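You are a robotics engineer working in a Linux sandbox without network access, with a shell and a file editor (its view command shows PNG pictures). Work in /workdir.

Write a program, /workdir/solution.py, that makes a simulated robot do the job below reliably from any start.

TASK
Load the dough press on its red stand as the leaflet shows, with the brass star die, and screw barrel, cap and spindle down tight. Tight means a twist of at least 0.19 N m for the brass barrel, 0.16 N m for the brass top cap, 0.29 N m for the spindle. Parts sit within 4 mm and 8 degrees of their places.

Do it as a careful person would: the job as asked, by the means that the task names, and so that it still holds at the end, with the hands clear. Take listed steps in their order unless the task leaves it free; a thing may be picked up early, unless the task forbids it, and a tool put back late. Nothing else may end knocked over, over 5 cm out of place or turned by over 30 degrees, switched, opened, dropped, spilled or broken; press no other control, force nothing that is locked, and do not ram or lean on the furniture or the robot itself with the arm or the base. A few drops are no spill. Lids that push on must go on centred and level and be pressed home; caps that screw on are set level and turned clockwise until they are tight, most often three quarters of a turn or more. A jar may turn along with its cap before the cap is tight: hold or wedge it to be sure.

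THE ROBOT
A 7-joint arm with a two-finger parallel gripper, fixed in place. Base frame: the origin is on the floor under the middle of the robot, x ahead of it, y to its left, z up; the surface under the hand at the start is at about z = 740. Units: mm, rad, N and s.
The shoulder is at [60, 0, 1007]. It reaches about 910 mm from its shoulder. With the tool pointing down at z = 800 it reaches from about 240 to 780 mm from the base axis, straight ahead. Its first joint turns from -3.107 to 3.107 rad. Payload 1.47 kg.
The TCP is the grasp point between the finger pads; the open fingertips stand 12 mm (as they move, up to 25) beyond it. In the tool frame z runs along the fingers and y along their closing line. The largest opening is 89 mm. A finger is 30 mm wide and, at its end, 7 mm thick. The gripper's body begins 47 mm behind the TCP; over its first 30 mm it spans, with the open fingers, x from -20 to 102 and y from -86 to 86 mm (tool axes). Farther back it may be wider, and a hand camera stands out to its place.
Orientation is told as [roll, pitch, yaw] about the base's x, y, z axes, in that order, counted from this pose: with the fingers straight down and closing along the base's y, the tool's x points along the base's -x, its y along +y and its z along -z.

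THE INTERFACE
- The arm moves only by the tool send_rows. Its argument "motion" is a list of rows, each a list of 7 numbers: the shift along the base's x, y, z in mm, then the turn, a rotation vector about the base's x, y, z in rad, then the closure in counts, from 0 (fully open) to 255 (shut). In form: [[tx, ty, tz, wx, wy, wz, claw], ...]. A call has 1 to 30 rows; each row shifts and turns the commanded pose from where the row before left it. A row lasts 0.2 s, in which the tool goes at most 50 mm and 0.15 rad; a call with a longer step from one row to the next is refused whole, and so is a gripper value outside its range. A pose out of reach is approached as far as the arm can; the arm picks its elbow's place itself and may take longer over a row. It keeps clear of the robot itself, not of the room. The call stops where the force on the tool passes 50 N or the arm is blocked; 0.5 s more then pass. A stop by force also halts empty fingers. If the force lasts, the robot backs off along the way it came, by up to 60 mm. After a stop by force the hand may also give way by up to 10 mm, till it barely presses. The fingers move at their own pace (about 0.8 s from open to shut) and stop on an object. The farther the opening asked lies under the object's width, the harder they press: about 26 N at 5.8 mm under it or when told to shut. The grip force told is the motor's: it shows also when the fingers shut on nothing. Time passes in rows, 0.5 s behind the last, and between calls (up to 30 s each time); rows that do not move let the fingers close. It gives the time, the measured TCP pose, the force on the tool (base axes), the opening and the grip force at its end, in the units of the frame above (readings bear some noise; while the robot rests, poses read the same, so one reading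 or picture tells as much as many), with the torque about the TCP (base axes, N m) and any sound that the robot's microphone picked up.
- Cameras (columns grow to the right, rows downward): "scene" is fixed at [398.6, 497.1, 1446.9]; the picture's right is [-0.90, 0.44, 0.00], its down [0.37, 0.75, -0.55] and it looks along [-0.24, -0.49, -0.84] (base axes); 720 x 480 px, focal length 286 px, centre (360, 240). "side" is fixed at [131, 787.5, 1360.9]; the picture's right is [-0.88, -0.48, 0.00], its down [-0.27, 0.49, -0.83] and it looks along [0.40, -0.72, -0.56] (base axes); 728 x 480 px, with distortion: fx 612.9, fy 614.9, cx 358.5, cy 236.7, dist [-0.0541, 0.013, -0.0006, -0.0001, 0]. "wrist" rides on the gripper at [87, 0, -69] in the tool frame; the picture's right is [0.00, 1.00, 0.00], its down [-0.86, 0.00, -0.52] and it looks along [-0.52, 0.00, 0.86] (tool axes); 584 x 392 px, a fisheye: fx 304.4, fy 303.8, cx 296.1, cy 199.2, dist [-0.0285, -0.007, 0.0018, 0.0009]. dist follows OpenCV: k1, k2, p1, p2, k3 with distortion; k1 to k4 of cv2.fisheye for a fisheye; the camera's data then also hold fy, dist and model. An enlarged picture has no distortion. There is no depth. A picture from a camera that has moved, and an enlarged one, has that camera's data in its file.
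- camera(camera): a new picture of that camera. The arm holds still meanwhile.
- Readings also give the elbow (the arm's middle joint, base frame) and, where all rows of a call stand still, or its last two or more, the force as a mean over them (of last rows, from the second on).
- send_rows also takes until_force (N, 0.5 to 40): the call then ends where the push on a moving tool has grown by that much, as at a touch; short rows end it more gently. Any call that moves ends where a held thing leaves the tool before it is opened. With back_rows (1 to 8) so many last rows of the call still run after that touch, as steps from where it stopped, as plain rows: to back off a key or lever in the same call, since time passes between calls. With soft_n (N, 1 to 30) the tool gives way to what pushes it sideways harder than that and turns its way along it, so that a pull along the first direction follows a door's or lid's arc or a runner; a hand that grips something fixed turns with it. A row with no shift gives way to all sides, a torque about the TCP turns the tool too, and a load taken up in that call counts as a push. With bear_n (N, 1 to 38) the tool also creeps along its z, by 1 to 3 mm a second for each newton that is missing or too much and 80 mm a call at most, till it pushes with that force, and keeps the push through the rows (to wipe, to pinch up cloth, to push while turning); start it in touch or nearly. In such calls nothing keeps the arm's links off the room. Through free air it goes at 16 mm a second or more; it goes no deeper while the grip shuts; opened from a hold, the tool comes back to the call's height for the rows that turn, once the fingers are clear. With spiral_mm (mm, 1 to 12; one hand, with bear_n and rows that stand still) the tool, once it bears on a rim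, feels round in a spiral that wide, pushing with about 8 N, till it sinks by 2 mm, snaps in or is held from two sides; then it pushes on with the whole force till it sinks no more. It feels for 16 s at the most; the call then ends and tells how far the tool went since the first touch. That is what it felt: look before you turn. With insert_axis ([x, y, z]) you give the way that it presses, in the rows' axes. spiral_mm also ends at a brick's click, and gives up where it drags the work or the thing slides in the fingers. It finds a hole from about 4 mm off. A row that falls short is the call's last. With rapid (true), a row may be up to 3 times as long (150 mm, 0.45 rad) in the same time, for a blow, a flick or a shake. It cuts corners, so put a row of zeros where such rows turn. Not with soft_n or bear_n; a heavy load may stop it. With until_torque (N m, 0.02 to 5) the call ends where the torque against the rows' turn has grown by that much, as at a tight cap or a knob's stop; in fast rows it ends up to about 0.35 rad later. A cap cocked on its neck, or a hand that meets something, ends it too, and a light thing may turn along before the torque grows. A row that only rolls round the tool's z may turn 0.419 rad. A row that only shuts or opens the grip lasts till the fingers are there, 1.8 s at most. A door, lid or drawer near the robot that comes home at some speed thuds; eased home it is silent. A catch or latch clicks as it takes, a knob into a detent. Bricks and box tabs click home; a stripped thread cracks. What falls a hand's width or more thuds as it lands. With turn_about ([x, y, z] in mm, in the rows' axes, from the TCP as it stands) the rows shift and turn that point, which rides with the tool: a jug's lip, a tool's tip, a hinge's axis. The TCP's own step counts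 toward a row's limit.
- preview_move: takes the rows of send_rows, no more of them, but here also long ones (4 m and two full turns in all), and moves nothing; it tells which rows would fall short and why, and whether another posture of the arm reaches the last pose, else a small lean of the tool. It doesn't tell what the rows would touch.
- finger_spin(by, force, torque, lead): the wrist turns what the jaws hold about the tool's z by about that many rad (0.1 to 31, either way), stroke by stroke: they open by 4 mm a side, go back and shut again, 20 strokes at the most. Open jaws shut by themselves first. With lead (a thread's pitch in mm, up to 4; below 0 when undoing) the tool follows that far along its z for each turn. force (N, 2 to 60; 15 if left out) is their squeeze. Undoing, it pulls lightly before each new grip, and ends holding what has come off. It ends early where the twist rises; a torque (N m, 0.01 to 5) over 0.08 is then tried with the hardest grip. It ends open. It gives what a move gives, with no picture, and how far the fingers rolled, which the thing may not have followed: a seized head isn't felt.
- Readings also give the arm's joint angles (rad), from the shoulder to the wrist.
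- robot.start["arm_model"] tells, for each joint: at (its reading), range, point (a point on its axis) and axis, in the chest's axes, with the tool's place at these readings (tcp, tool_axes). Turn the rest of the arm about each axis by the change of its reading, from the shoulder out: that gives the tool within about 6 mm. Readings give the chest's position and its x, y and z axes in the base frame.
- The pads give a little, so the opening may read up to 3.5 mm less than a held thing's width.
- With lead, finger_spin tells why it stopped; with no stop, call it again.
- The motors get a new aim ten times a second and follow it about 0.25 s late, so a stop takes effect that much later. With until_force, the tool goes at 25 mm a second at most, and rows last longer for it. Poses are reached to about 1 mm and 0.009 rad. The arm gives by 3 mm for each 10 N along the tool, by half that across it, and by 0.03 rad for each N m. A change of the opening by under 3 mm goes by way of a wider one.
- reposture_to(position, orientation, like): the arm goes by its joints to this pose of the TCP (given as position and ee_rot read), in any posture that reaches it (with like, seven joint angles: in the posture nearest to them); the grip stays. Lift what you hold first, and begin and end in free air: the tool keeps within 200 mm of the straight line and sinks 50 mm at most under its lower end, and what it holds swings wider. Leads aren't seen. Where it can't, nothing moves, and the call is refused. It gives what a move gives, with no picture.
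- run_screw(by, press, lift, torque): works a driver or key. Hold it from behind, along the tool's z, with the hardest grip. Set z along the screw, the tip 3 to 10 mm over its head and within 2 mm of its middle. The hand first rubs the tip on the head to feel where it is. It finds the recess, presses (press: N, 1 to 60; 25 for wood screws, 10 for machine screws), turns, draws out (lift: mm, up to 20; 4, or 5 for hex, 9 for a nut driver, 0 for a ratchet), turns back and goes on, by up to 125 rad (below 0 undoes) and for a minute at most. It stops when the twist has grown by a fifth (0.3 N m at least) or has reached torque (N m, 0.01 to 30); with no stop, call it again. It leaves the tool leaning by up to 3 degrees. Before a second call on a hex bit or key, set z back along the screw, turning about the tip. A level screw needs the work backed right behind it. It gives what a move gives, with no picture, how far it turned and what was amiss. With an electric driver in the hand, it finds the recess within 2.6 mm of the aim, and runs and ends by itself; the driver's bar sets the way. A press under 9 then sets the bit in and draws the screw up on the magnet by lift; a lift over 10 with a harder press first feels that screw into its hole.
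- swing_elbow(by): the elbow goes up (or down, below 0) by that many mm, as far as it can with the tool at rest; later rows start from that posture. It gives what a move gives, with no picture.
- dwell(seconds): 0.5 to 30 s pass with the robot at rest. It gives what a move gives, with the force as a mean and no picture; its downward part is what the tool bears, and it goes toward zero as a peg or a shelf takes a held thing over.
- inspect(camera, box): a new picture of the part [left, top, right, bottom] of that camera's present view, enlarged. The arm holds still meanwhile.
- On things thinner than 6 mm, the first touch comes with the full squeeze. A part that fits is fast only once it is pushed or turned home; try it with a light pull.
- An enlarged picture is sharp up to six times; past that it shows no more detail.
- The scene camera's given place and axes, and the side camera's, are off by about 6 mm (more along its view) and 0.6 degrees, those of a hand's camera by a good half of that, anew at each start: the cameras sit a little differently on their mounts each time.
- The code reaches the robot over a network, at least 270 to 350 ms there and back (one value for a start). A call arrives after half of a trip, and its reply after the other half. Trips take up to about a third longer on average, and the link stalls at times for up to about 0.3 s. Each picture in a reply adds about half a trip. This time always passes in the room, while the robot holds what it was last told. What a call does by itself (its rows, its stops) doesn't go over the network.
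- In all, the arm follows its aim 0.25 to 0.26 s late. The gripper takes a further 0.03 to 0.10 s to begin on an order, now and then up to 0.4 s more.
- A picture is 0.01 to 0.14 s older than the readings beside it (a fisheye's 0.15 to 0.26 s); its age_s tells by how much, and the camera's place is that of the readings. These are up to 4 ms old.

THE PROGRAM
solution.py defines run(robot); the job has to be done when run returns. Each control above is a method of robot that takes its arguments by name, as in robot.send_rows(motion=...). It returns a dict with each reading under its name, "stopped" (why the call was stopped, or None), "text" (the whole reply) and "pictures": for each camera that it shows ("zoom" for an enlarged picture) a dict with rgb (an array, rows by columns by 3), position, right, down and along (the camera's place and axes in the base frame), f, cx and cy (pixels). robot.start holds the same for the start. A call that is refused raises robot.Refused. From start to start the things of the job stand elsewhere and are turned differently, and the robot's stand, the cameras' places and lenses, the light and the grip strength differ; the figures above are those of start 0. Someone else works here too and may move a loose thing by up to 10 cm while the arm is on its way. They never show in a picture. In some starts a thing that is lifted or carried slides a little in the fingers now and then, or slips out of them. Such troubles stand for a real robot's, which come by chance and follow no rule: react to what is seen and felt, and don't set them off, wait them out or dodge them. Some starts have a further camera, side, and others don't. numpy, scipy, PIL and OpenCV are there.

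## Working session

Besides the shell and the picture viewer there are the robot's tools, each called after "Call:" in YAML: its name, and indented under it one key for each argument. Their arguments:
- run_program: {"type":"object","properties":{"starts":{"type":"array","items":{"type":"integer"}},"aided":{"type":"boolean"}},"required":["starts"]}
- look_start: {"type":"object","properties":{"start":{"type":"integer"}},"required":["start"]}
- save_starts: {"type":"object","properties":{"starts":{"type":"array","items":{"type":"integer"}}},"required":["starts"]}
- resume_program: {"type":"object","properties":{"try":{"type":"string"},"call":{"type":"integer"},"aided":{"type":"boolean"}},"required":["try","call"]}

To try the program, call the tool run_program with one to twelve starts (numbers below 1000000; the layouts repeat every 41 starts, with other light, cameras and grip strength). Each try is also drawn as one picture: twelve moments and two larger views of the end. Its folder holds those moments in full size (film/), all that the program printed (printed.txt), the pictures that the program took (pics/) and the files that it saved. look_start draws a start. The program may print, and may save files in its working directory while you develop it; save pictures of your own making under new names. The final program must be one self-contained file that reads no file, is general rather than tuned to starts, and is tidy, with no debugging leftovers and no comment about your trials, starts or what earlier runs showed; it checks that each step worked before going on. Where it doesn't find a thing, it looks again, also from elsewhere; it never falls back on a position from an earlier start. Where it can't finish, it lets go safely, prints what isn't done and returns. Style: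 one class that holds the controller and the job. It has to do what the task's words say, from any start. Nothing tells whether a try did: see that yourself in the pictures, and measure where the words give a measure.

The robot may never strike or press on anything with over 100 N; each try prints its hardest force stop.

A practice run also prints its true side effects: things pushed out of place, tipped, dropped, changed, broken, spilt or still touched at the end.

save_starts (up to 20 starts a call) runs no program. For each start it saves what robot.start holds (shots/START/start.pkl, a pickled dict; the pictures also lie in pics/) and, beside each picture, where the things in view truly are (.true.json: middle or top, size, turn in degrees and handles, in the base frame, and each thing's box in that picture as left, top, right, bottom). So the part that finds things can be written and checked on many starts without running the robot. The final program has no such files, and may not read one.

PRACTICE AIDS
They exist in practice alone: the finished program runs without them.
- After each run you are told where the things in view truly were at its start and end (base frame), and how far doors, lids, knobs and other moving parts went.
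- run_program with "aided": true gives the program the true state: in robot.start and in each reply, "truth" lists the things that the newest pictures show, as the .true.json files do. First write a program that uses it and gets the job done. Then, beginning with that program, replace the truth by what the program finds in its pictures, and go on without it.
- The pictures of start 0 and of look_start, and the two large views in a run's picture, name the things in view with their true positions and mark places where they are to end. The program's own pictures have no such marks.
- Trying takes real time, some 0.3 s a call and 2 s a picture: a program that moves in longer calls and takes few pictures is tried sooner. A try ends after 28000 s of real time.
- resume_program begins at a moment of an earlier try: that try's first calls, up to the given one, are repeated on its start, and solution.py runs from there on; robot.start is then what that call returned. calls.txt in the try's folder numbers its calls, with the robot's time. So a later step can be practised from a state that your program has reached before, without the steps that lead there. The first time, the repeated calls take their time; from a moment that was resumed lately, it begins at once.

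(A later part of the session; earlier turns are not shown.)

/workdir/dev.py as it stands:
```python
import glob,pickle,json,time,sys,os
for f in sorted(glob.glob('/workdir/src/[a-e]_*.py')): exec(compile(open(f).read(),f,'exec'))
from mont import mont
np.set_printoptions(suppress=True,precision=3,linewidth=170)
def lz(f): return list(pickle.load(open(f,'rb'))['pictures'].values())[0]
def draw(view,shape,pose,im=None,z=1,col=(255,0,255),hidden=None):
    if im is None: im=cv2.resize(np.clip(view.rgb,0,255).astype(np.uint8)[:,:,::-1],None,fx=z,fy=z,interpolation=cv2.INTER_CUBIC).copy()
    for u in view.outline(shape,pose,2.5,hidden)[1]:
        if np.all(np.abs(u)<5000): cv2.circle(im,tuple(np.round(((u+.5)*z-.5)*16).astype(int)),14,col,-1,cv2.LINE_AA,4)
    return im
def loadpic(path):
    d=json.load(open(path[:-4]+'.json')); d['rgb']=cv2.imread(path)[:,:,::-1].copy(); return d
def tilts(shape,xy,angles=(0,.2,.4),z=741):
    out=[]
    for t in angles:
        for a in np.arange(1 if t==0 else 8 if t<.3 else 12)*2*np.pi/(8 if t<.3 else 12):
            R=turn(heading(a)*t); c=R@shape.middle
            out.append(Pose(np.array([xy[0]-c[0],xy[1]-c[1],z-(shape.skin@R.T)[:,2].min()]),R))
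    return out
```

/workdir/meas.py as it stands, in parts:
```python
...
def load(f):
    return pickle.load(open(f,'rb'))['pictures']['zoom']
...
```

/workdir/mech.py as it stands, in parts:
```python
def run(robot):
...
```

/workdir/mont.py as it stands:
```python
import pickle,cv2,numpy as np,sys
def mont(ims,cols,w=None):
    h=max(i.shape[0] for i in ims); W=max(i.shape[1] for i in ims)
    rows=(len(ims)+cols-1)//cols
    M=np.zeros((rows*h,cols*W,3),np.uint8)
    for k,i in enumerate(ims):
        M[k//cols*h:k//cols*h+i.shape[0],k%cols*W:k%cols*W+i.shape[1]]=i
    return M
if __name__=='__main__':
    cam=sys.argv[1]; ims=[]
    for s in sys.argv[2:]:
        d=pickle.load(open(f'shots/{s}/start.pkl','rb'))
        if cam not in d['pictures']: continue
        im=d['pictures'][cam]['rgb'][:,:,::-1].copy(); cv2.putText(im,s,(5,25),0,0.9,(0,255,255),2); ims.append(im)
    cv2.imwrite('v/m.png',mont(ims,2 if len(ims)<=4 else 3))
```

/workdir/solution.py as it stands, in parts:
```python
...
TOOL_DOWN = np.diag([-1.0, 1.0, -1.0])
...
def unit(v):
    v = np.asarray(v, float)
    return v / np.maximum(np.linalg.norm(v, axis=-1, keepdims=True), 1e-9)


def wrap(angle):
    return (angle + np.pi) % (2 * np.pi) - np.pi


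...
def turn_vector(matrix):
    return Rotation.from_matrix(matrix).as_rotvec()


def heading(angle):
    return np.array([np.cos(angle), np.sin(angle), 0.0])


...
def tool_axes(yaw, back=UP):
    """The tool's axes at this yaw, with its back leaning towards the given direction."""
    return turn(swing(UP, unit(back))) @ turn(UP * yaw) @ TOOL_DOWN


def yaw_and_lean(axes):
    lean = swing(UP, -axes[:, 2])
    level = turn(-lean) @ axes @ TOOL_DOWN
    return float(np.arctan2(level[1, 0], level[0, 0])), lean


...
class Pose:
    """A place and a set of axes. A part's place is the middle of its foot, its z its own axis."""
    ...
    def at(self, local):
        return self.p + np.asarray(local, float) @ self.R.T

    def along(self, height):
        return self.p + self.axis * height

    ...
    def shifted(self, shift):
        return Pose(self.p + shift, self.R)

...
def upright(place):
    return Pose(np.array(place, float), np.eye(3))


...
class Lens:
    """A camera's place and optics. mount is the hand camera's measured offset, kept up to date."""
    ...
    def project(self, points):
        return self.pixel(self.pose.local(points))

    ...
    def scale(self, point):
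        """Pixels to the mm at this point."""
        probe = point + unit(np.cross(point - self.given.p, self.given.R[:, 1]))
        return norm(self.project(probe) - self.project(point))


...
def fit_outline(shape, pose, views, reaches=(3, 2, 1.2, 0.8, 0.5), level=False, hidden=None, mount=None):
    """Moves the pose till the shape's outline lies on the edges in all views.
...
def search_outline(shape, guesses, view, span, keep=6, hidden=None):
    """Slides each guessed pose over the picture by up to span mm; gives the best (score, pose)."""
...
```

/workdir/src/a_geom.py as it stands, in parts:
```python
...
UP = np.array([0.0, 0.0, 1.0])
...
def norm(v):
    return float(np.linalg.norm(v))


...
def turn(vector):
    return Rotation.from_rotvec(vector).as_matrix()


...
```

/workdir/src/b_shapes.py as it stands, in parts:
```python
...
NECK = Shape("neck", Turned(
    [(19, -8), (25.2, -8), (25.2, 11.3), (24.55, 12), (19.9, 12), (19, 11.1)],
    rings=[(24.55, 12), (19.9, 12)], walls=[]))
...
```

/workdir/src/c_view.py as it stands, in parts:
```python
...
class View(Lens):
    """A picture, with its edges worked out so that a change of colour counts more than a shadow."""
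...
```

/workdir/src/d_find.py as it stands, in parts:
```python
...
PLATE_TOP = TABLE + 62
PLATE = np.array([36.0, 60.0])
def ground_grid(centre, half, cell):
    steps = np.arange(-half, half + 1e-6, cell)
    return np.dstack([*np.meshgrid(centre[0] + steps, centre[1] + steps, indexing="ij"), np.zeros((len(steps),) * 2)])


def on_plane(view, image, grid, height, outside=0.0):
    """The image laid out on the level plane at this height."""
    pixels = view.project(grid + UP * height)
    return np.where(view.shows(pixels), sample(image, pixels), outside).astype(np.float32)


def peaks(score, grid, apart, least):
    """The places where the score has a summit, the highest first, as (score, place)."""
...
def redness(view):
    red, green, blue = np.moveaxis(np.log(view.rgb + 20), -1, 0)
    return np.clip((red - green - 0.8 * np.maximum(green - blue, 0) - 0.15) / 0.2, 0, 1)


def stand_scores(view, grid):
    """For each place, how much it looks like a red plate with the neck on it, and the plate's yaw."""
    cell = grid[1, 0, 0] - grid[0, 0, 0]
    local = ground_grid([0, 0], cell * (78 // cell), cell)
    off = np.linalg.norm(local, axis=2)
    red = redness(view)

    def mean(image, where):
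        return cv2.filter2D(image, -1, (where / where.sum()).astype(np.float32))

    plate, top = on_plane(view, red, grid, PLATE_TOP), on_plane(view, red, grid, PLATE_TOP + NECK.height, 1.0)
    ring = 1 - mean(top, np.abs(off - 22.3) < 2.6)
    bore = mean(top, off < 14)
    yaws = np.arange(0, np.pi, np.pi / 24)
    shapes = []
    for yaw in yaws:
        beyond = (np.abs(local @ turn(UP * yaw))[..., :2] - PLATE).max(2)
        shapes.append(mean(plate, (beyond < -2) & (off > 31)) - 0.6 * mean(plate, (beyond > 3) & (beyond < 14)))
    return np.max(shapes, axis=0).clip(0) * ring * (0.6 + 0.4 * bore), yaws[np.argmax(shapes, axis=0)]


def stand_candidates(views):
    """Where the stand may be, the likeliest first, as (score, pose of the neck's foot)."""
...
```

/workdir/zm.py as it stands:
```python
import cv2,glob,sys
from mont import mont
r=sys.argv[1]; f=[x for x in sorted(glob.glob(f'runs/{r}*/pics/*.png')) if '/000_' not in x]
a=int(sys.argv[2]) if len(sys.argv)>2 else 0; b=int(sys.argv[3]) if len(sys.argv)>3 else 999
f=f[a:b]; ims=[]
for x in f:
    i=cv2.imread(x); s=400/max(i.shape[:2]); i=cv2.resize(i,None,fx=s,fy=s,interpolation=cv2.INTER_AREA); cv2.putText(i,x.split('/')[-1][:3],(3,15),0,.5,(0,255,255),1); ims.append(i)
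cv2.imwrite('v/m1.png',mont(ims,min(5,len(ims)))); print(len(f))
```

View /workdir/v/m1.png

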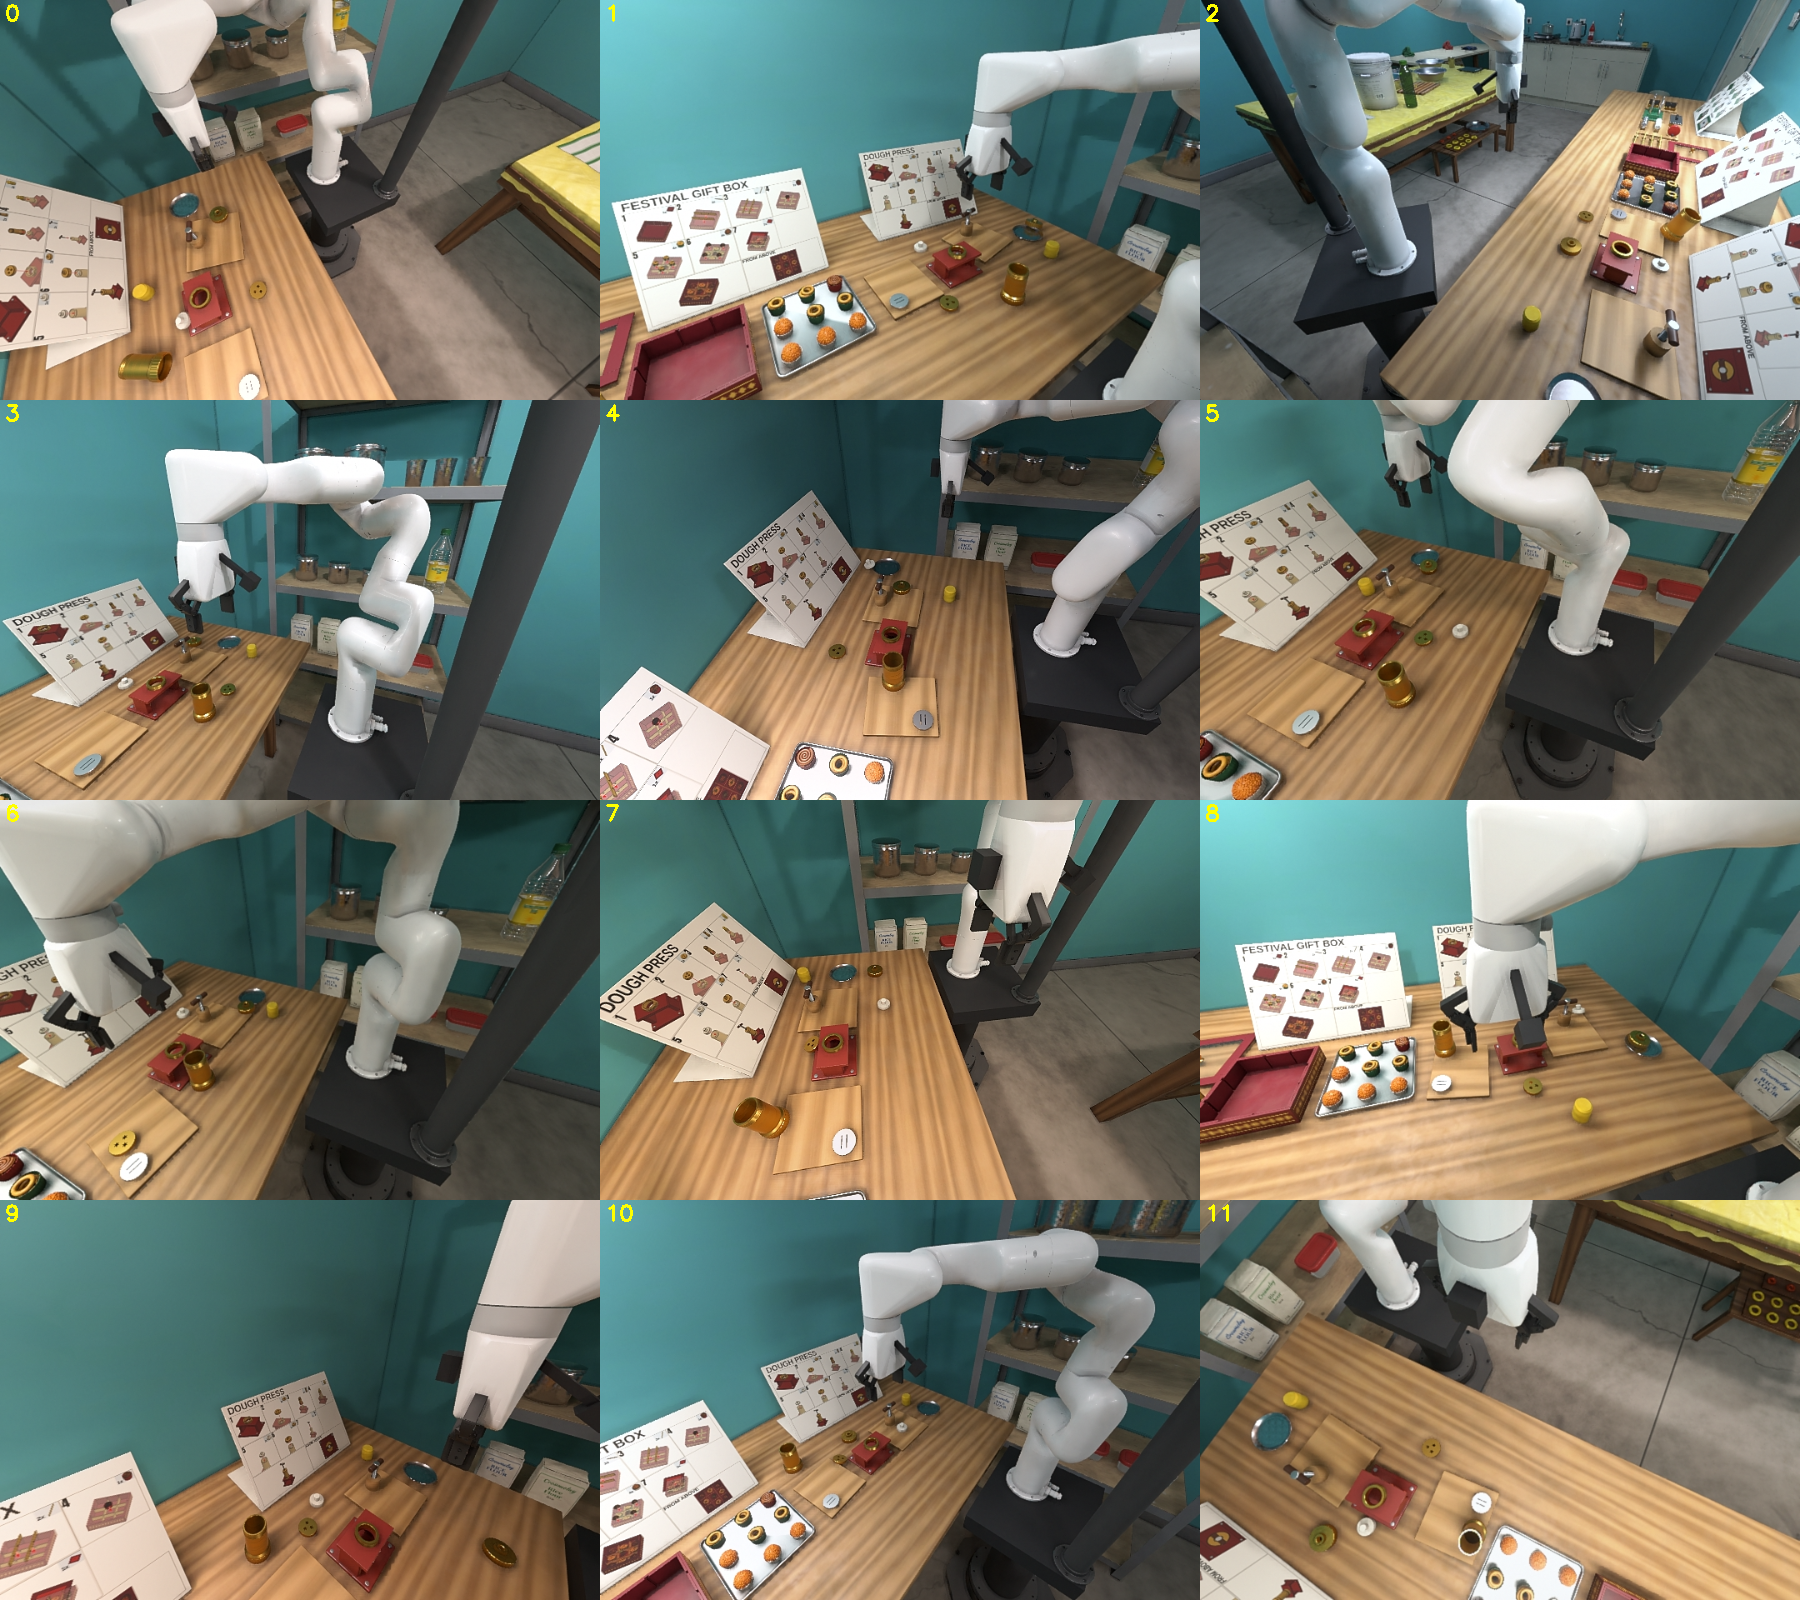

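```bash
cd /workdir; cat > t.py <<'E'
from dev import *
import cProfile
d=pickle.load(open(f'shots/0/start.pkl','rb'))
V={k:View(p,blur=.5) for k,p in d['pictures'].items()}
cProfile.run("print(stand_candidates(list(V.values()))[:3])",sort='tottime')
E
timeout 100 python -u t.py | head -20; cat shots/3/pics/000_scene.true.json | head -c 1500
```

```text
[(1.824305772781372, array([566., 270., 802.])), (0.6874477863311768, array([749., -39., 802.])), (0.5216357707977295, array([563., 183., 802.]))]
         3085 function calls (3076 primitive calls) in 14.867 seconds

   Ordered by: internal time

   ncalls  tottime  percall  cumtime  percall filename:lineno(function)
      150   13.760    0.092   13.760    0.092 {filter2D}
        3    0.478    0.159    0.478    0.159 {method 'argmax' of 'numpy.ndarray' objects}
      240    0.234    0.001    0.234    0.001 {method 'reduce' of 'numpy.ufunc' objects}
        6    0.089    0.015    0.100    0.017 c_view.py:19(pixel)
        6    0.084    0.014    0.084    0.014 a_geom.py:88(local)
        3    0.062    0.021   14.848    4.949 d_find.py:35(stand_scores)
        6    0.037    0.006    0.284    0.047 d_find.py:12(on_plane)
        3    0.023    0.008    0.502    0.167 fromnumeric.py:41(_wrapit)
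        6    0.015    0.003    0.039    0.007 c_view.py:37(shows)
        6    0.014    0.002    0.014    0.002 {remap}
        3    0.013    0.004    0.014    0.005 d_find.py:30(redness)
        6    0.010    0.002    0.010    0.002 shape_base.py:380(stack)
       12    0.007    0.001    0.007    0.001 _methods.py:98(_clip)
      162    0.006    0.000    0.006    0.000 {method 'astype' of 'numpy.ndarray' objects}
{"time_s": 0.0, "things": [{"name": "brass star die", "centre": [451.0, 17.0, 746.0], "size": [47.0, 47.0, 12.0], "yaw": -151.0, "tilt": 0, "foot_top_z": [740.0, 752.0], "box": [264, 340, 283, 355]}, {"name": "dough roll", "centre": [476.0, -180.0, 764.0], "size": [38.0, 38.0, 48.0], "yaw": 84.0, "tilt": 0, "foot_top_z": [740.0, 788.0], "box": [296, 293, 308, 310]}, {"name": "white piston", "centre": [782.0, 110.0, 753.0], "size": [41.0, 41.0, 26.0], "yaw": 7.0, "tilt": 0, "foot_top_z": [740.0, 766.0], "box": [142, 333, 160, 347]}, {"name": "brass barrel", "centre": [457.0, 117.0, 787.0], "size": [59.0, 59.0, 94.0], "yaw": -69.0, "tilt": 0, "foot_top_z": [740.0, 834.0], "box": [229, 339, 259, 388]}, {"name": "brass top cap", "centre": [759.0, -174.0, 752.0], "size": [58.0, 58.0, 25.0], "yaw": -27.0, "tilt": 0, "foot_top_z": [740.0, 765.0], "box": [224, 284, 242, 297]}, {"name": "spindle", "centre": [690.0, -55.0, 796.0], "size": [64.0, 18.0, 92.0], "yaw": -90.0, "tilt": 0, "foot_top_z": [750.0, 842.0], "box": [209, 283, 228, 304]}]}Traceback (most recent call last):
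  File "/workdir/t.py", line 5, in <module>
    cProfile.run("print(stand_candidates(list(V.values()))[:3])",sort='tottime')
    ~~~~~~~~~~~~^^^^^^^^^^^^^^^^^^^^^^^^^^^^^^^^^^^^^^^^^^^^^^^^^^^^^^^^^^^^^^^^
    return _pyprofile._Utils(Profile).run(statement, filename, sort)
           ~~~~~~~~~~~~~~~~~~~~~~~~~~~~~~^^^^^^^^^^^^^^^^^^^^^^^^^^^
    self._show(prof, filename, sort)
    ~~~~~~~~~~^^^^^^^^^^^^^^^^^^^^^^
    prof.print_stats(sort)
    ~~~~~~~~~~~~~~~~^^^^^^
    pstats.Stats(self).strip_dirs().sort_stats(*sort).print_stats()
    ~~~~~~~~~~~~~~~~~~~~~~~~~~~~~~~~~~~~~~~~~~~~~~~~~~~~~~~~~~~~~^^
    self.print_line(func)
    ~~~~~~~~~~~~~~~^^^^^^
    print(func_std_string(func), file=self.stream)
    ~~~~~^^^^^^^^^^^^^^^^^^^^^^^^^^^^^^^^^^^^^^^^^
BrokenPipeError: [Errno 32] Broken pipe
```

```bash
cd /workdir; python - <<'E'
s=open('src/d_find.py').read()
i=s.index('def stand_scores')
s=s[:i]+'''def neck_scores(view, grid):
    """For each place, how much it looks like a ring on a red plate."""
    cell = grid[1, 0, 0] - grid[0, 0, 0]
    off = np.linalg.norm(ground_grid([0, 0], cell * (40 // cell), cell), axis=2)

    def mean(image, where):
        return cv2.filter2D(image, -1, (where / where.sum()).astype(np.float32))

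    red = redness(view)
    plate, top = on_plane(view, red, grid, PLATE_TOP), on_plane(view, red, grid, PLATE_TOP + NECK.height, 1.0)
    return mean(plate, np.abs(off - 35) < 4) * (1 - mean(top, np.abs(off - 22.3) < 2.6)) * (0.6 + 0.4 * mean(top, off < 14))


def plate_scores(view, place, yaws):
    """For each yaw, how well the red patch round this place matches the stand's top plate."""
    local = ground_grid([0, 0], 78, 2)
    red = on_plane(view, redness(view), local + place * [1, 1, 0], PLATE_TOP)
    scores = []
    for yaw in yaws:
        beyond = (np.abs(local @ turn(UP * yaw))[..., :2] - PLATE).max(2)
        inside = (beyond < -2) & (np.linalg.norm(local, axis=2) > 31)
        scores.append(red[inside].mean() - 0.6 * red[(beyond > 3) & (beyond < 14)].mean())
    return np.array(scores)


def stand_candidates(views):
    """Where the stand may be, the likeliest first, as (score, place of the neck's foot)."""
    grid = ground_grid([200, 0], 780, 3)
    found = []
    for view in views:
        for score, place in peaks(neck_scores(view, grid), grid, 50, 0.15)[:6]:
            found.append((score * plate_scores(view, place, np.arange(24) * np.pi / 24).max(), place + UP * PLATE_TOP))
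    merged = []
    for _, place in sorted(found, key=lambda entry: -entry[0]):
        if all(norm(place - other) > 40 for _, other in merged):
            merged.append((sum(score for score, other in found if norm(place - other) < 40), place))
    return sorted(merged, key=lambda entry: -entry[0])
'''
open('src/d_find.py','w').write(s)
E
cat > t.py <<'E'
from dev import *
S={}
for s in range(31):
    d=pickle.load(open(f'shots/{s}/start.pkl','rb')); t=time.time()
    V={k:View(p,blur=.5) for k,p in d['pictures'].items()}
    c=stand_candidates(list(V.values())); t=time.time()-t
    c2=stand_candidates([V['scene'],V['wrist']])
    print(s,len(V),[(round(float(a),2),int(p[0]),int(p[1])) for a,p in c[:3]],[(round(float(a),2),int(p[0]),int(p[1])) for a,p in c2[:3]],round(t,1))
    S[s]=c[0][1]
pickle.dump(S,open('v/stands.pkl','wb'))
E
timeout 500 python -u t.py
```

```text
0 3 [(1.53, 569, 273), (0.22, 782, -57), (0.12, 734, -27)] [(1.09, 569, 273), (0.22, 782, -57), (0.11, 47, -261)] 1.3
1 3 [(1.34, 515, 21), (0.19, 599, 717), (0.17, 737, 420)] [(0.89, 515, 21), (0.19, 599, 717), (0.17, 737, 420)] 1.3
2 3 [(1.26, 635, -180), (0.14, 905, -510), (0.12, -67, -153)] [(0.65, 626, -174), (0.11, 980, 309), (0.11, 629, -465)] 1.3
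3 3 [(1.26, 620, 120), (0.27, -100, -285), (0.19, 836, -81)] [(0.89, 620, 120), (0.19, 836, -81), (0.11, -130, -279)] 1.3
4 3 [(1.24, 527, 117), (0.29, 500, 207), (0.23, 752, -156)] [(0.77, 527, 117), (0.23, 752, -156), (0.11, 506, 198)] 1.3
5 3 [(1.41, 518, 216), (0.24, 785, 21), (0.21, 737, 33)] [(0.81, 512, 222), (0.2, -124, -228), (0.13, 785, 21)] 1.2
6 3 [(1.34, 515, 222), (0.19, 539, 780), (0.13, 467, 684)] [(1.06, 515, 222), (0.12, -214, -225), (0.1, 623, 780)] 1.3
7 3 [(1.4, 524, 318), (0.19, 725, 75), (0.16, -103, -114)] [(1.02, 524, 318), (0.16, -103, -114), (0.15, 80, -114)] 1.3
8 3 [(0.68, 515, 318), (0.21, 752, 759), (0.18, 770, 174)] [(0.68, 515, 318), (0.14, 752, 759), (0.07, 776, 189)] 1.2
9 3 [(1.68, 521, 315), (0.3, 785, 129), (0.11, -157, -201)] [(1.04, 515, 327), (0.11, 779, 150), (0.1, 740, 741)] 1.1
10 3 [(1.73, 524, 219), (0.31, 728, 30), (0.22, 758, 648)] [(1.18, 524, 219), (0.22, 758, 648), (0.19, 728, 30)] 1.4
11 3 [(1.63, 572, 270), (0.2, 806, 21), (0.12, 803, 660)] [(1.06, 572, 270), (0.09, 41, -243), (0.08, 803, 24)] 1.2
12 3 [(1.11, 578, 267), (0.33, 719, -12), (0.14, 794, 660)] [(0.62, 578, 267), (0.21, 752, 9), (0.1, 812, 702)] 1.4
13 3 [(1.76, 521, 324), (0.34, 776, 102), (0.13, 41, -150)] [(1.15, 521, 324), (0.22, 785, 102), (0.13, 41, -150)] 1.2
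14 3 [(1.61, 557, 273), (0.22, 809, 54), (0.15, -151, -258)] [(1.18, 557, 273), (0.12, 809, 54), (0.02, 452, 780)] 1.2
15 3 [(1.5, 503, 279), (0.22, 749, 189), (0.19, 737, 711)] [(0.88, 512, 279), (0.17, 737, 159), (0.11, 737, 711)] 1.4
16 3 [(1.58, 566, 321), (0.3, 785, 735), (0.29, 845, 177)] [(1.1, 566, 321), (0.21, 785, 735), (0.18, 836, 153)] 1.3
17 3 [(1.61, 521, 315), (0.35, 737, 129), (0.12, -163, -162)] [(1.17, 521, 315), (0.24, 737, 129), (0.12, -163, -162)] 1.3
18 3 [(1.6, 560, 75), (0.24, 746, -273), (0.2, 755, -231)] [(0.99, 581, 72), (0.18, 11, -375), (0.12, 746, -273)] 1.7
19 3 [(1.45, 392, -492), (0.18, 449, -747), (0.17, 809, -12)] [(1.09, 392, -492), (0.17, 809, -12), (0.13, -382, -531)] 1.4
20 3 [(1.51, 518, 219), (0.17, -118, -174), (0.13, -55, -180)] [(1.03, 518, 219), (0.17, -118, -174), (0.13, -55, -180)] 1.2
21 3 [(1.85, 527, 327), (0.23, 779, 183), (0.1, 752, 150)] [(1.23, 527, 327), (0.11, 800, 180), (0.1, 752, 150)] 1.1
22 3 [(1.32, 527, 327), (0.25, 743, 54), (0.17, -178, -162)] [(0.87, 527, 327), (0.16, -97, -96), (0.14, 86, -102)] 1.3
23 3 [(1.32, 530, 315), (0.25, 746, 768), (0.25, 770, 108)] [(0.9, 530, 315), (0.25, 770, 108), (0.16, 755, 741)] 1.3
24 3 [(0.97, 560, 312), (0.23, 449, -252), (0.18, 470, -366)] [(0.86, 560, 312), (0.23, 449, -252), (0.18, 470, -366)] 1.4
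25 3 [(1.45, 521, 303), (0.12, 713, 252), (0.12, -16, -57)] [(1.04, 521, 303), (0.11, 740, 204), (0.05, 950, 363)] 1.2
26 3 [(1.64, 497, 450), (0.28, 767, 555), (0.16, 452, -126)] [(1.04, 488, 447), (0.18, 767, 555), (0.16, 452, -126)] 1.4
27 3 [(0.82, 569, 69), (0.41, 581, 780), (0.32, 662, 780)] [(0.53, 569, 69), (0.27, 581, 780), (0.23, 662, 780)] 1.5
28 3 [(1.68, 527, 324), (0.37, 752, 69), (0.15, 752, 750)] [(1.09, 527, 324), (0.26, 752, 69), (0.15, 752, 750)] 1.4
29 3 [(1.5, 572, 324), (0.27, 815, 174), (0.15, 788, 744)] [(0.85, 569, 315), (0.17, 815, 174), (0.1, 788, 744)] 1.2
30 3 [(1.36, 419, 522), (0.34, 278, -177), (0.22, 776, 483)] [(1.01, 419, 522), (0.19, 278, -177), (0.15, 389, -234)] 1.5
```

```bash
cd /workdir; cat > src/e_hand.py <<'E'
# ---------------------------------------------------------------- the hand and the arm

FULL_OPENING = 88.7
PAD_HALF_WIDTH = 16.0
CAMERA = Pose(np.array([87.0, 0.0, -69.0]), np.array([[0, 1, 0], [-0.8557, 0, -0.5175], [-0.5175, 0, 0.8557]]).T)
SHOULDER = np.array([60.0, 0.0, 1007.0])
UPPER_ARM, FOREARM = 297.7, 351.1


def fingertip(opening):
    """How far the fingertips stand beyond the TCP."""
    return float(np.sqrt(55 ** 2 - (opening / 2 - 9) ** 2)) - 29.6


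def hand_boxes(opening):
    """One half of the hand as boxes in the tool's frame, the two of the finger first."""
    pad, tip, link = opening / 2, fingertip(opening), 60 + 0.3 * opening
    return np.array([
        [[-16, pad, tip - 8], [16, pad + 7, tip]],
        [[-16, pad, tip - 40], [16, pad + 14, tip - 8]],
        [[-16, pad, tip - 60], [16, pad + 20, tip - 38]],
        [[-16, pad, -80], [16, (pad + 20 + link) / 2, tip - 48]],
        [[-16, pad, -80], [16, link, tip - 58]],
        [[-22, 0, -70], [29, 52, -47]],
        [[-38, 0, -150], [38, 52, -66]],
        [[-57, 0, -122], [-30, 18, -78]],
        [[74, 0, -98], [111, 16, -61]],
        [[30, 0, -128], [80, 10, -80]],
        [[-45, 0, -300], [45, 56, -150]]], float)


def box_corners(boxes):
    """The corners of the boxes and of their mirror images."""
    picks = np.indices((2, 2, 2)).reshape(3, 8).T
    corners = boxes[:, picks, np.arange(3)].reshape(-1, 3)
    return np.vstack([corners, corners * [1, -1, 1]])


def box_gaps(boxes, local):
    """For each box, how far the nearest of the points is from it or from its mirror image."""
    local = np.c_[local[:, 0], np.abs(local[:, 1]), local[:, 2]]
    outside = np.maximum(np.maximum(boxes[:, None, 0] - local, local - boxes[:, None, 1]), 0)
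    return np.sqrt((outside ** 2).sum(2).min(1, initial=1e6))


def azimuth(point):
    return float(np.arctan2(point[1] - SHOULDER[1], point[0] - SHOULDER[0]))


def posture(tool):
    """With the elbow up: the arm's stretch, the wrist's bend and the last joint's angle."""
    flange = tool.along(-247) - SHOULDER
    forearm = outward = unit(flange * [1, 1, 0])
    for _ in range(3):
        across = unit(forearm - tool.axis * (forearm @ tool.axis))
        across = across if across @ outward > 0 else -across
        wrist = flange - 76 * across
        stretch = norm(wrist)
        dip = np.arccos(np.clip((stretch ** 2 + FOREARM ** 2 - UPPER_ARM ** 2) / (2 * stretch * FOREARM), -1, 1))
        forearm = turn(unit(np.cross(UP, wrist)) * (dip + 0.22)) @ unit(wrist)
    bend = np.arctan2(forearm @ across, forearm @ tool.axis)
    return stretch, float(bend), float(np.arctan2(-across @ tool.R[:, 1], across @ tool.R[:, 0]))


def reachable(tool, spare=8.0):
    stretch, bend, roll = posture(tool)
    return 135 + spare < stretch < UPPER_ARM + FOREARM - spare and bend > 0.15 and abs(roll) < 2.75


def rolled_axes(point, roll, lean=0.0):
    """The tool's axes over this point, with the last joint near roll and the back leaning to the robot."""
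    bearing = azimuth(point)
    return tool_axes(bearing - np.pi - roll, UP * np.cos(lean) - heading(bearing) * np.sin(lean))


def sweep(start, goal, step, start_roll=None):
    """Poses from start to goal, on an arc round the shoulder and within the last joint's range."""
    ends = []
    for pose, joint in ((start, start_roll), (goal, None)):
        yaw, lean = yaw_and_lean(pose.R)
        bearing, joint = azimuth(pose.p), posture(pose)[2] if joint is None else joint
        roll = joint + wrap(bearing - np.pi - yaw - joint)
        ends.append(np.r_[norm((pose.p - SHOULDER)[:2]), bearing, pose.p[2], roll, turn(-UP * bearing) @ lean])
    change = ends[1] - ends[0]
    length = norm([change[0], change[1] * max(ends[0][0], ends[1][0]), change[2]])
    angle = abs(change[1] - change[3]) + norm(change[4:]) + abs(change[1]) * max(norm(end[4:]) for end in ends)
    poses = []
    for radius, bearing, height, roll, *lean in np.linspace(*ends, int(max(length / step, angle / 0.14)) + 2):
        axes = turn(turn(UP * bearing) @ lean) @ tool_axes(bearing - np.pi - roll)
        poses.append(Pose(SHOULDER * [1, 1, 0] + radius * heading(bearing) + UP * height, axes))
    return poses


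def viewing_pose(target, roll, distance, slant, floor, lean=0.0):
    """A tool pose with the target in the picture, slant off the tool's axis, and the hand above floor."""
    ray = np.array([-np.sin(slant), 0, np.cos(slant)])
    corners = box_corners(hand_boxes(FULL_OPENING))
    for lean in np.arange(lean, 1.0, 0.1):
        axes = rolled_axes(target, roll, lean)
        tool = Pose(target - axes @ (CAMERA.p + distance * ray), axes)
        rise = max(0.0, floor - tool.at(corners)[:, 2].min())
        tool = tool.shifted(axes @ ray * rise / (axes @ ray)[2])
        if reachable(tool, 20):
            return tool
    return None


E
cat > col.py <<'E'
class Mishap(Exception):
    pass
class C:
    def __init__(self, robot):
        self.robot, self.state = robot, robot.start
        self.mount = np.zeros(6); self.claw = 0
        self.wrist_picture = robot.start["pictures"]["wrist"]
    @property
    def tool(self):
        return Pose(np.array(self.state["position"], float), Rotation.from_euler("xyz", self.state["ee_rot"]).as_matrix() @ TOOL_DOWN)
    def send(self, rows, **options):
        self.state = self.robot.send_rows(motion=[[*map(float, row), self.claw] for row in rows], **options)
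        return self.state["stopped"]
    def move(self, goal, step=45.0, **options):
        poses = sweep(self.tool, goal, step, self.state["joint angles"][6])
        rows = [np.r_[b.p - a.p, turn_vector(b.R @ a.R.T)] for a, b in zip(poses, poses[1:])] + [np.zeros(6)] * 2
        for k in range(0, len(rows), 30):
            if self.send(rows[k:k + 30], **options): print(self.state['text']); break
        err=norm(self.tool.p-goal.p)
        print('mv',np.round(self.tool.p),round(err,1),np.round(posture(self.tool),2),self.state['joint angles'],self.state['t'])
        if err>4: print('SHORT',self.state['text'])
    def zoom(self, point, radius):
        camera = self.tool @ CAMERA
        lens = Lens({**self.wrist_picture, "position": camera.p, **dict(zip(("right", "down", "along"), camera.R.T))}, self.mount)
        middle, half = lens.project(point), max(radius * lens.scale(point), 25)
        box = np.r_[np.maximum(middle - half, 0), np.minimum(middle + half, lens.size)]
        r = self.robot.inspect(camera="wrist", box=[int(v) for v in box])
        for t in r['truth']: self.truth[t['name']]=t
        return View(r["pictures"]["zoom"], self.mount)
    def run(self):
        self.truth={}
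        views=[View(p,blur=.5) for p in self.robot.start['pictures'].values()]
        place=stand_candidates(views)[0][1]
        self.move(Pose(np.r_[self.tool.p[:2],1110],self.tool.R))
        goal=viewing_pose(place,-1.57,380,.4,1040)
        r=self.robot.preview_move(motion=[[0,0,30,0,0,0,0],[900,0,0,0,0,0,0]]); print({k:v for k,v in r.items() if k not in('pictures','truth')})
        r=self.robot.preview_move(motion=[[0,0,30,0,0,0,0]]); print({k:v for k,v in r.items() if k not in('pictures','truth')})
        mid=Pose(np.r_[self.tool.p[:2],1110],rolled_axes(self.tool.p,-1.57))
        self.state=self.robot.reposture_to(position=mid.p.tolist(),orientation=Rotation.from_matrix(mid.R@TOOL_DOWN).as_euler('xyz').tolist(),like=[azimuth(mid.p),-0.1,0.,1.8,0.,1.4,-1.57])
        V=[]
        for roll in (-1.57,1.57):
            self.move(viewing_pose(place,roll,380,.4,1040)); V.append(self.zoom(place,110))
        place=stand_candidates(V)[0][1]
        yaws=np.arange(90)*np.pi/90
        p=search_outline(NECK,[upright(place)],V[0],15)[0][1]
        f=fit_outline(NECK,p,V,reaches=(8,6,4,3,2,1,.6),level=True,mount=self.mount); print('first',f.pose.p,f.support,self.mount)
        for roll,dist,slant,lean in ((2.5,175,.55,0),(1.2,210,.3,.4),(0,175,.55,0),(-1.2,175,.55,.4),(-2.5,200,.3,0)):
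            self.move(viewing_pose(f.pose.along(12),roll,dist,slant,880,lean)); V.append(self.zoom(f.pose.along(12),45))
        f=fit_outline(NECK,f.pose,V,reaches=(6,4,3,2,1,.6,.5,.5),level=True,mount=self.mount); print('second',f.pose.p,f.support,self.mount)
        yaw=yaws[np.argmax(sum(plate_scores(v,f.pose.p,yaws) for v in V[:2]))]
        if np.cos(yaw-azimuth(place))<0: yaw-=np.pi
        stand=Pose(f.pose.p,turn(UP*yaw)); print('yaw',yaw)
        tiles=[stand.at([x,y,-50]) for x,y in ((-130,210),(-130,-40),(-130,-290),(130,-290),(130,-40),(130,210))]
        self.move(Pose(self.tool.p+UP*100,self.tool.R))
        for roll,order in ((-1.57,tiles),(1.57,tiles[::-1])):
            for t in order:
                g=viewing_pose(t,roll,430,.37,1030)
                if g is None: print('NOVIEW',t); continue
                self.move(g); self.zoom(t,170)
        import json
        json.dump(dict(mount=self.mount.tolist(),stand=stand.p.tolist(),yaw=yaw,truth=self.truth),open('info.json','w'))
def run(robot):
    np.set_printoptions(suppress=True,precision=4)
    C(robot).run()
E
cat src/[a-e]_*.py col.py > solution.py; python - <<'E'
from dev import *
S=pickle.load(open('v/stands.pkl','rb'))
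for s,p in S.items():
    print(s,[viewing_pose(p+UP*12,roll,dist,slant,880,lean) is not None for roll,dist,slant,lean in ((2.5,175,.55,0),(1.2,210,.3,.4),(0,175,.55,0),(-1.2,175,.55,.4),(-2.5,200,.3,0))], [viewing_pose(p,r,380,.4,1040).p.round() for r in (-1.57,1.57)])
E
```

```text
0 [True, True, True, True, True] [array([ 540.,  327., 1083.]), array([ 598.,  219., 1083.])]
1 [True, True, True, True, True] [array([ 512.,   82., 1083.]), array([ 518.,  -40., 1083.])]
2 [True, True, True, True, True] [array([ 653., -122., 1083.]), array([ 617., -238., 1083.])]
3 [True, True, True, True, True] [array([ 607.,  180., 1083.]), array([ 633.,   60., 1083.])]
4 [True, True, True, True, True] [array([ 512.,  176., 1083.]), array([ 542.,   58., 1083.])]
5 [True, True, True, True, True] [array([ 492.,  271., 1083.]), array([ 544.,  161., 1083.])]
6 [True, True, True, True, True] [array([ 488.,  277., 1083.]), array([ 542.,  167., 1083.])]
7 [True, True, True, True, True] [array([ 490.,  368., 1083.]), array([ 559.,  268., 1083.])]
8 [True, True, True, True, True] [array([ 480.,  368., 1083.]), array([ 550.,  268., 1083.])]
9 [True, True, True, True, True] [array([ 487.,  365., 1083.]), array([ 555.,  265., 1083.])]
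10 [True, True, True, True, True] [array([ 498.,  274., 1083.]), array([ 550.,  164., 1083.])]
11 [True, True, True, True, True] [array([ 544.,  324., 1083.]), array([ 600.,  216., 1083.])]
12 [True, True, True, True, True] [array([ 550.,  321., 1083.]), array([ 606.,  213., 1083.])]
13 [True, True, True, True, True] [array([ 486.,  374., 1083.]), array([ 556.,  274., 1083.])]
14 [True, True, True, True, True] [array([ 528.,  326., 1083.]), array([ 586.,  220., 1083.])]
15 [True, True, True, True, True] [array([ 471.,  331., 1083.]), array([ 536.,  227., 1083.])]
16 [True, True, True, True, True] [array([ 533.,  373., 1083.]), array([ 599.,  270., 1083.])]
17 [True, True, True, True, True] [array([ 487.,  365., 1083.]), array([ 555.,  265., 1083.])]
18 [True, True, True, True, True] [array([ 551.,  135., 1083.]), array([ 569.,   15., 1083.])]
19 [True, True, True, True, True] [array([ 443., -458., 1083.]), array([ 341., -526., 1083.])]
20 [True, True, True, True, True] [array([ 492.,  274., 1083.]), array([ 544.,  164., 1083.])]
21 [True, True, True, True, True] [array([ 492.,  377., 1083.]), array([ 562.,  277., 1083.])]
22 [True, True, True, True, True] [array([ 492.,  377., 1083.]), array([ 562.,  277., 1083.])]
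23 [True, True, True, True, True] [array([ 496.,  366., 1083.]), array([ 564.,  264., 1083.])]
24 [True, True, True, True, True] [array([ 528.,  364., 1083.]), array([ 592.,  260., 1083.])]
25 [True, True, True, True, True] [array([ 488.,  354., 1083.]), array([ 555.,  252., 1083.])]
26 [True, True, True, True, True] [array([ 434.,  472., 1082.]), array([ 521.,  387., 1082.])]
27 [True, True, True, True, True] [array([ 561.,  129., 1083.]), array([ 577.,    9., 1083.])]
28 [True, True, True, True, True] [array([ 492.,  374., 1083.]), array([ 562.,  274., 1083.])]
29 [True, True, True, True, True] [array([ 539.,  376., 1083.]), array([ 605.,  272., 1083.])]
30 [True, True, True, True, True] [array([ 353.,  533., 1082.]), array([ 453.,  464., 1082.])]
```

Call:
run_program:
  starts: [0,19]
  aided: true

```text
start 0: the program ran to its end; ended at 78 s after 43 calls; force stops 0; side effects: none; picture: runs/012_start0/film.png
truly, at the start (base frame, mm): brass star die middle [436.0, 300.0, 746.0], turned 157.0 degrees; dough roll middle [718.0, 173.0, 764.0], turned -61.0 degrees; white piston middle [640.0, 288.0, 759.0], turned 49.0 degrees; brass barrel middle [731.0, 351.0, 767.0], turned -116.0 degrees; brass top cap middle [468.0, 20.0, 762.0], turned -176.0 degrees; spindle middle [551.0, 87.0, 796.0], turned -102.0 degrees; spindle board middle [507.0, 97.0, 765.0], turned -102.0 degrees; steel saucer middle [565.0, -75.0, 746.0], turned 90.0 degrees
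truly, at the end (base frame, mm): brass star die middle [436.0, 300.0, 746.0], turned 157.0 degrees; dough roll middle [718.0, 173.0, 764.0], turned -61.0 degrees; white piston middle [640.0, 288.0, 759.0], turned 49.0 degrees; brass barrel middle [731.0, 351.0, 767.0], turned -116.0 degrees; brass top cap middle [468.0, 20.0, 762.0], turned -176.0 degrees; spindle middle [551.0, 87.0, 796.0], turned -102.0 degrees; steel ribbon die middle [527.0, 493.0, 755.0], turned -94.0 degrees; die board middle [575.0, 448.0, 745.0], turned -94.0 degrees; orange laddu middle [540.0, 590.0, 763.0], turned -176.0 degrees; cup of fried rings middle [613.0, 590.0, 760.0], turned -35.0 degrees; orange laddu middle [540.0, 663.0, 763.0], turned 137.0 degrees; cup of fried coils middle [686.0, 590.0, 760.0], turned 106.0 degrees; cup of fried rings middle [613.0, 663.0, 760.0], turned -82.0 degrees; square steel tray middle [613.0, 663.0, 746.0], turned -90.0 degrees
ort by 671.0 mm and 0.0 rad; no clear posture reaches the last pose from here)'}
{'stopped': None, 'text': 'every row is in reach', 'every row is in reach': ''}
mv [ 539.  328. 1083.] 1.6 [599.38   1.56  -1.46] [0.403, 0.408, 0.279, 1.187, -0.11, 1.564, -1.401] 9.3
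mv [ 598.  218. 1083.] 1.2 [600.26   1.57   1.46] [0.506, 0.403, -0.171, 1.182, 0.066, 1.564, 1.424] 15.6
first [572.483  269.1521 796.5201] 0.5542963147163391 [-0.2205 -1.0854 -0.6372  0.0012 -0.0002  0.    ]
mv [571. 262. 892.] 2.0 [515.58   1.02   2.49] [0.684, 0.428, -0.248, 1.709, 0.124, 1.021, 2.41] 19.6
mv [508. 263. 927.] 1.7 [372.26   0.42   1.29] [0.656, -0.01, -0.12, 2.328, -0.061, 0.421, 1.3] 23.9
mv [578. 272. 892.] 1.4 [526.07   1.04   0.  ] [0.52, 0.454, -0.047, 1.656, 0.031, 1.033, -0.014] 27.9
mv [531. 271. 912.] 0.8 [390.8    0.39  -1.13] [0.405, 0.091, 0.119, 2.257, -0.068, 0.393, -1.112] 32.0
mv [601. 265. 932.] 1.6 [554.06   1.17  -2.53] [0.251, 0.49, 0.264, 1.499, -0.133, 1.171, -2.452] 36.3
second [569.5627 269.5657 802.8113] 0.8643500208854675 [-1.7463  1.8842 -5.5204  0.0035 -0.0012  0.0006]
yaw -0.034906585039886195
mv [ 600.  265. 1032.] 0.9 [591.52   1.44  -2.53] [0.26, 0.466, 0.279, 1.25, -0.124, 1.443, -2.461] 39.0
mv [ 372.  500. 1082.] 1.6 [581.3    1.4   -1.45] [0.716, 0.34, 0.389, 1.325, -0.143, 1.405, -1.37] 41.9
mv [ 403.  294. 1084.] 1.8 [495.38   1.42  -1.41] [0.459, -0.098, 0.237, 1.81, 0.017, 1.422, -1.426] 44.8
mv [ 432.   53. 1087.] 1.9 [443.42   1.45  -1.39] [0.265, -0.347, -0.099, 2.044, -0.035, 1.445, -1.356] 47.6
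mv [ 660.   45. 1083.] 0.9 [592.34   1.43  -1.45] [0.19, 0.377, -0.15, 1.244, 0.047, 1.426, -1.485] 50.5
mv [ 616.  268. 1078.] 2.3 [576.04   1.26  -1.45] [0.431, 0.328, 0.033, 1.36, -0.035, 1.255, -1.442] 53.3
mv [ 584.  473. 1071.] 3.3 [625.82   1.27  -1.45] [0.665, 0.648, 0.15, 0.934, -0.138, 1.269, -1.407] 56.2
mv [ 669.  362. 1070.] 0.9 [626.95   1.27   1.46] [0.707, 0.675, -0.347, 0.915, 0.271, 1.283, 1.36] 62.6
mv [ 660.  137. 1079.] 2.2 [575.43   1.26   1.45] [0.614, 0.361, -0.518, 1.358, 0.225, 1.272, 1.332] 65.5
mv [ 651.  -93. 1081.] 3.2 [589.37   1.42   1.45] [0.297, 0.424, -0.635, 1.258, 0.271, 1.443, 1.302] 68.3
mv [ 428.  -84. 1086.] 2.0 [443.9    1.44   1.38] [0.489, -0.419, -0.567, 2.035, -0.218, 1.466, 1.593] 71.2
mv [ 474.  177. 1086.] 1.6 [496.79   1.44   1.42] [0.728, -0.098, -0.302, 1.803, -0.037, 1.435, 1.447] 74.3
mv [ 480.  416. 1082.] 1.3 [581.65   1.4    1.45] [0.935, 0.33, -0.211, 1.321, 0.089, 1.396, 1.403] 77.1

start 19: the program ran to its end; ended at 84 s after 43 calls; force stops 0; side effects: none; picture: runs/012_start19/film.png
truly, at the start (base frame, mm): brass star die middle [534.0, -489.0, 753.0], turned -151.0 degrees; dough roll middle [211.0, -435.0, 764.0], turned 148.0 degrees; white piston middle [228.0, -684.0, 763.0], turned 99.0 degrees; brass barrel middle [299.0, -371.0, 787.0], turned 178.0 degrees; brass top cap middle [424.0, -569.0, 757.0], turned -174.0 degrees; spindle middle [341.0, -716.0, 796.0], turned -133.0 degrees
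truly, at the end (base frame, mm): brass star die middle [534.0, -489.0, 753.0], turned -151.0 degrees; dough roll middle [211.0, -435.0, 764.0], turned 148.0 degrees; white piston middle [228.0, -684.0, 763.0], turned 99.0 degrees; brass barrel middle [299.0, -371.0, 787.0], turned 178.0 degrees; brass top cap middle [424.0, -569.0, 757.0], turned -174.0 degrees; spindle middle [341.0, -716.0, 796.0], turned -133.0 degrees; steel ribbon die middle [539.0, -323.0, 755.0], turned -133.0 degrees; die board middle [547.0, -388.0, 745.0], turned -133.0 degrees; orange laddu middle [587.0, -248.0, 763.0], turned 139.0 degrees; cup of fried rings middle [638.0, -299.0, 760.0], turned -80.0 degrees; orange laddu middle [638.0, -196.0, 763.0], turned 92.0 degrees; cup of fried coils middle [690.0, -351.0, 760.0], turned 61.0 degrees; cup of fried rings middle [690.0, -248.0, 760.0], turned -127.0 degrees; square steel tray middle [690.0, -248.0, 746.0], turned -135.0 degrees
sture reaches the last pose from here)'}
{'stopped': None, 'text': 'every row is in reach', 'every row is in reach': ''}
mv [ 441. -459. 1085.] 2.5 [613.61   1.6   -1.46] [-1.068, 0.489, 0.302, 1.063, -0.141, 1.607, -1.393] 12.1
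mv [ 343. -525. 1082.] 1.8 [611.47   1.59   1.47] [-0.955, 0.473, -0.19, 1.084, 0.087, 1.59, 1.421] 18.6
first [ 381.3441 -494.9668  801.3267] 0.7135134935379028 [-1.963   1.0549  0.6574 -0.0014 -0.0023 -0.0003]
mv [ 376. -494.  893.] 1.6 [528.58   1.05   2.49] [-0.74, 0.48, -0.318, 1.639, 0.169, 1.052, 2.388] 22.7
mv [ 370. -431.  931.] 1.8 [383.68   0.44   1.28] [-0.728, 0.017, -0.218, 2.285, -0.028, 0.436, 1.271] 27.1
mv [ 385. -499.  893.] 1.1 [536.1    1.06   0.01] [-0.962, 0.485, -0.038, 1.602, 0.014, 1.052, -0.007] 31.4
mv [ 376. -456.  913.] 1.7 [401.99   0.41  -1.14] [-1.068, 0.122, 0.105, 2.211, -0.063, 0.408, -1.115] 35.8
mv [ 379. -523.  934.] 1.1 [564.69   1.2   -2.53] [-1.227, 0.531, 0.271, 1.431, -0.141, 1.203, -2.447] 40.3
second [ 381.586  -495.1999  801.9596] 0.8939403891563416 [-2.3282 -0.6481  1.6313 -0.0065  0.0001 -0.0071]
yaw -0.8028514559173918
mv [ 378. -521. 1035.] 2.2 [601.34   1.47  -2.53] [-1.203, 0.513, 0.269, 1.169, -0.127, 1.478, -2.459] 43.2
mv [ 481. -202. 1083.] 3.7 [507.24   1.43  -1.43] [-0.845, -0.04, 0.387, 1.752, 0.014, 1.428, -1.447] 46.3
mv [ 327. -398. 1082.] 3.4 [518.21   1.44  -1.42] [-1.068, 0.01, 0.087, 1.696, 0.002, 1.442, -1.419] 49.4
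mv [ 151. -601. 1087.] 3.1 [623.48   1.64  -1.46] [-1.401, 0.536, -0.03, 0.963, 0.012, 1.641, -1.464] 52.6
mv [ 299. -645. 1062.] 1.0 [579.85   0.98  -1.44] [-1.223, 0.435, 0.024, 1.332, -0.061, 0.977, -1.431] 55.5
mv [ 464. -525. 1076.] 3.2 [614.79   1.36  -1.46] [-0.988, 0.539, 0.129, 1.051, -0.094, 1.354, -1.426] 58.3
mv [ 614. -349. 1077.] 0.9 [608.59   1.34  -1.45] [-0.747, 0.513, 0.302, 1.107, -0.19, 1.346, -1.372] 61.4
mv [ 531. -456. 1078.] 2.1 [608.93   1.34   1.45] [-0.635, 0.508, -0.225, 1.105, 0.147, 1.339, 1.396] 68.0
mv [ 350. -598. 1076.] 1.9 [617.22   1.36   1.45] [-0.92, 0.574, -0.353, 1.021, 0.229, 1.379, 1.363] 71.0
mv [ 162. -679. 1059.] 3.0 [579.7    0.98   1.44] [-1.126, 0.466, -0.419, 1.328, 0.283, 1.002, 1.314] 73.9
mv [  14. -606. 1084.] 0.5 [621.19   1.62   1.46] [-1.354, 0.571, -0.511, 0.981, 0.269, 1.644, 1.328] 76.8
mv [ 200. -458. 1085.] 1.2 [517.38   1.44   1.43] [-0.89, 0.002, -0.386, 1.702, 0.002, 1.435, 1.426] 79.9
mv [ 407. -313. 1086.] 3.0 [508.97   1.44   1.42] [-0.606, -0.038, -0.127, 1.744, 0.0, 1.436, 1.426] 82.9
```

```bash
cd /workdir; head -3 runs/012_start0/printed.txt; ls runs/012_start0 runs/012_start0/pics | head -30; sed -i "/print('mv'/d; /preview_move/d" col.py; cat src/[a-e]_*.py col.py > solution.py; python zm.py 012_start0
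```

```text
mv [ 431.   15. 1110.] 1.7 [458.27   1.51  -3.1 ] [1.41, -0.747, -0.881, 1.941, -0.559, 1.709, -2.546] 3.2
{'stopped': None, 'text': 'would fall short: row 2 (row 2: the arm is stretched; short by 671.0 mm and 0.0 rad; no clear posture reaches the last pose from here)', 'would fall short': 'row 2 (row 2: the arm is stretched; short by 671.0 mm and 0.0 rad; no clear posture reaches the last pose from here)'}
{'stopped': None, 'text': 'every row is in reach', 'every row is in reach': ''}
runs/012_start0:
calls.txt
film
film.png
info.json
pics
printed.txt
solution.py

runs/012_start0/pics:
000_scene.json
000_scene.png
000_side.json
000_side.png
000_wrist.json
000_wrist.png
007_zoom.json
007_zoom.png
010_zoom.json
010_zoom.png
012_zoom.json
012_zoom.png
015_zoom.json
015_zoom.png
017_zoom.json
017_zoom.png
020_zoom.json
020_zoom.png
022_zoom.json
022_zoom.png
19
```

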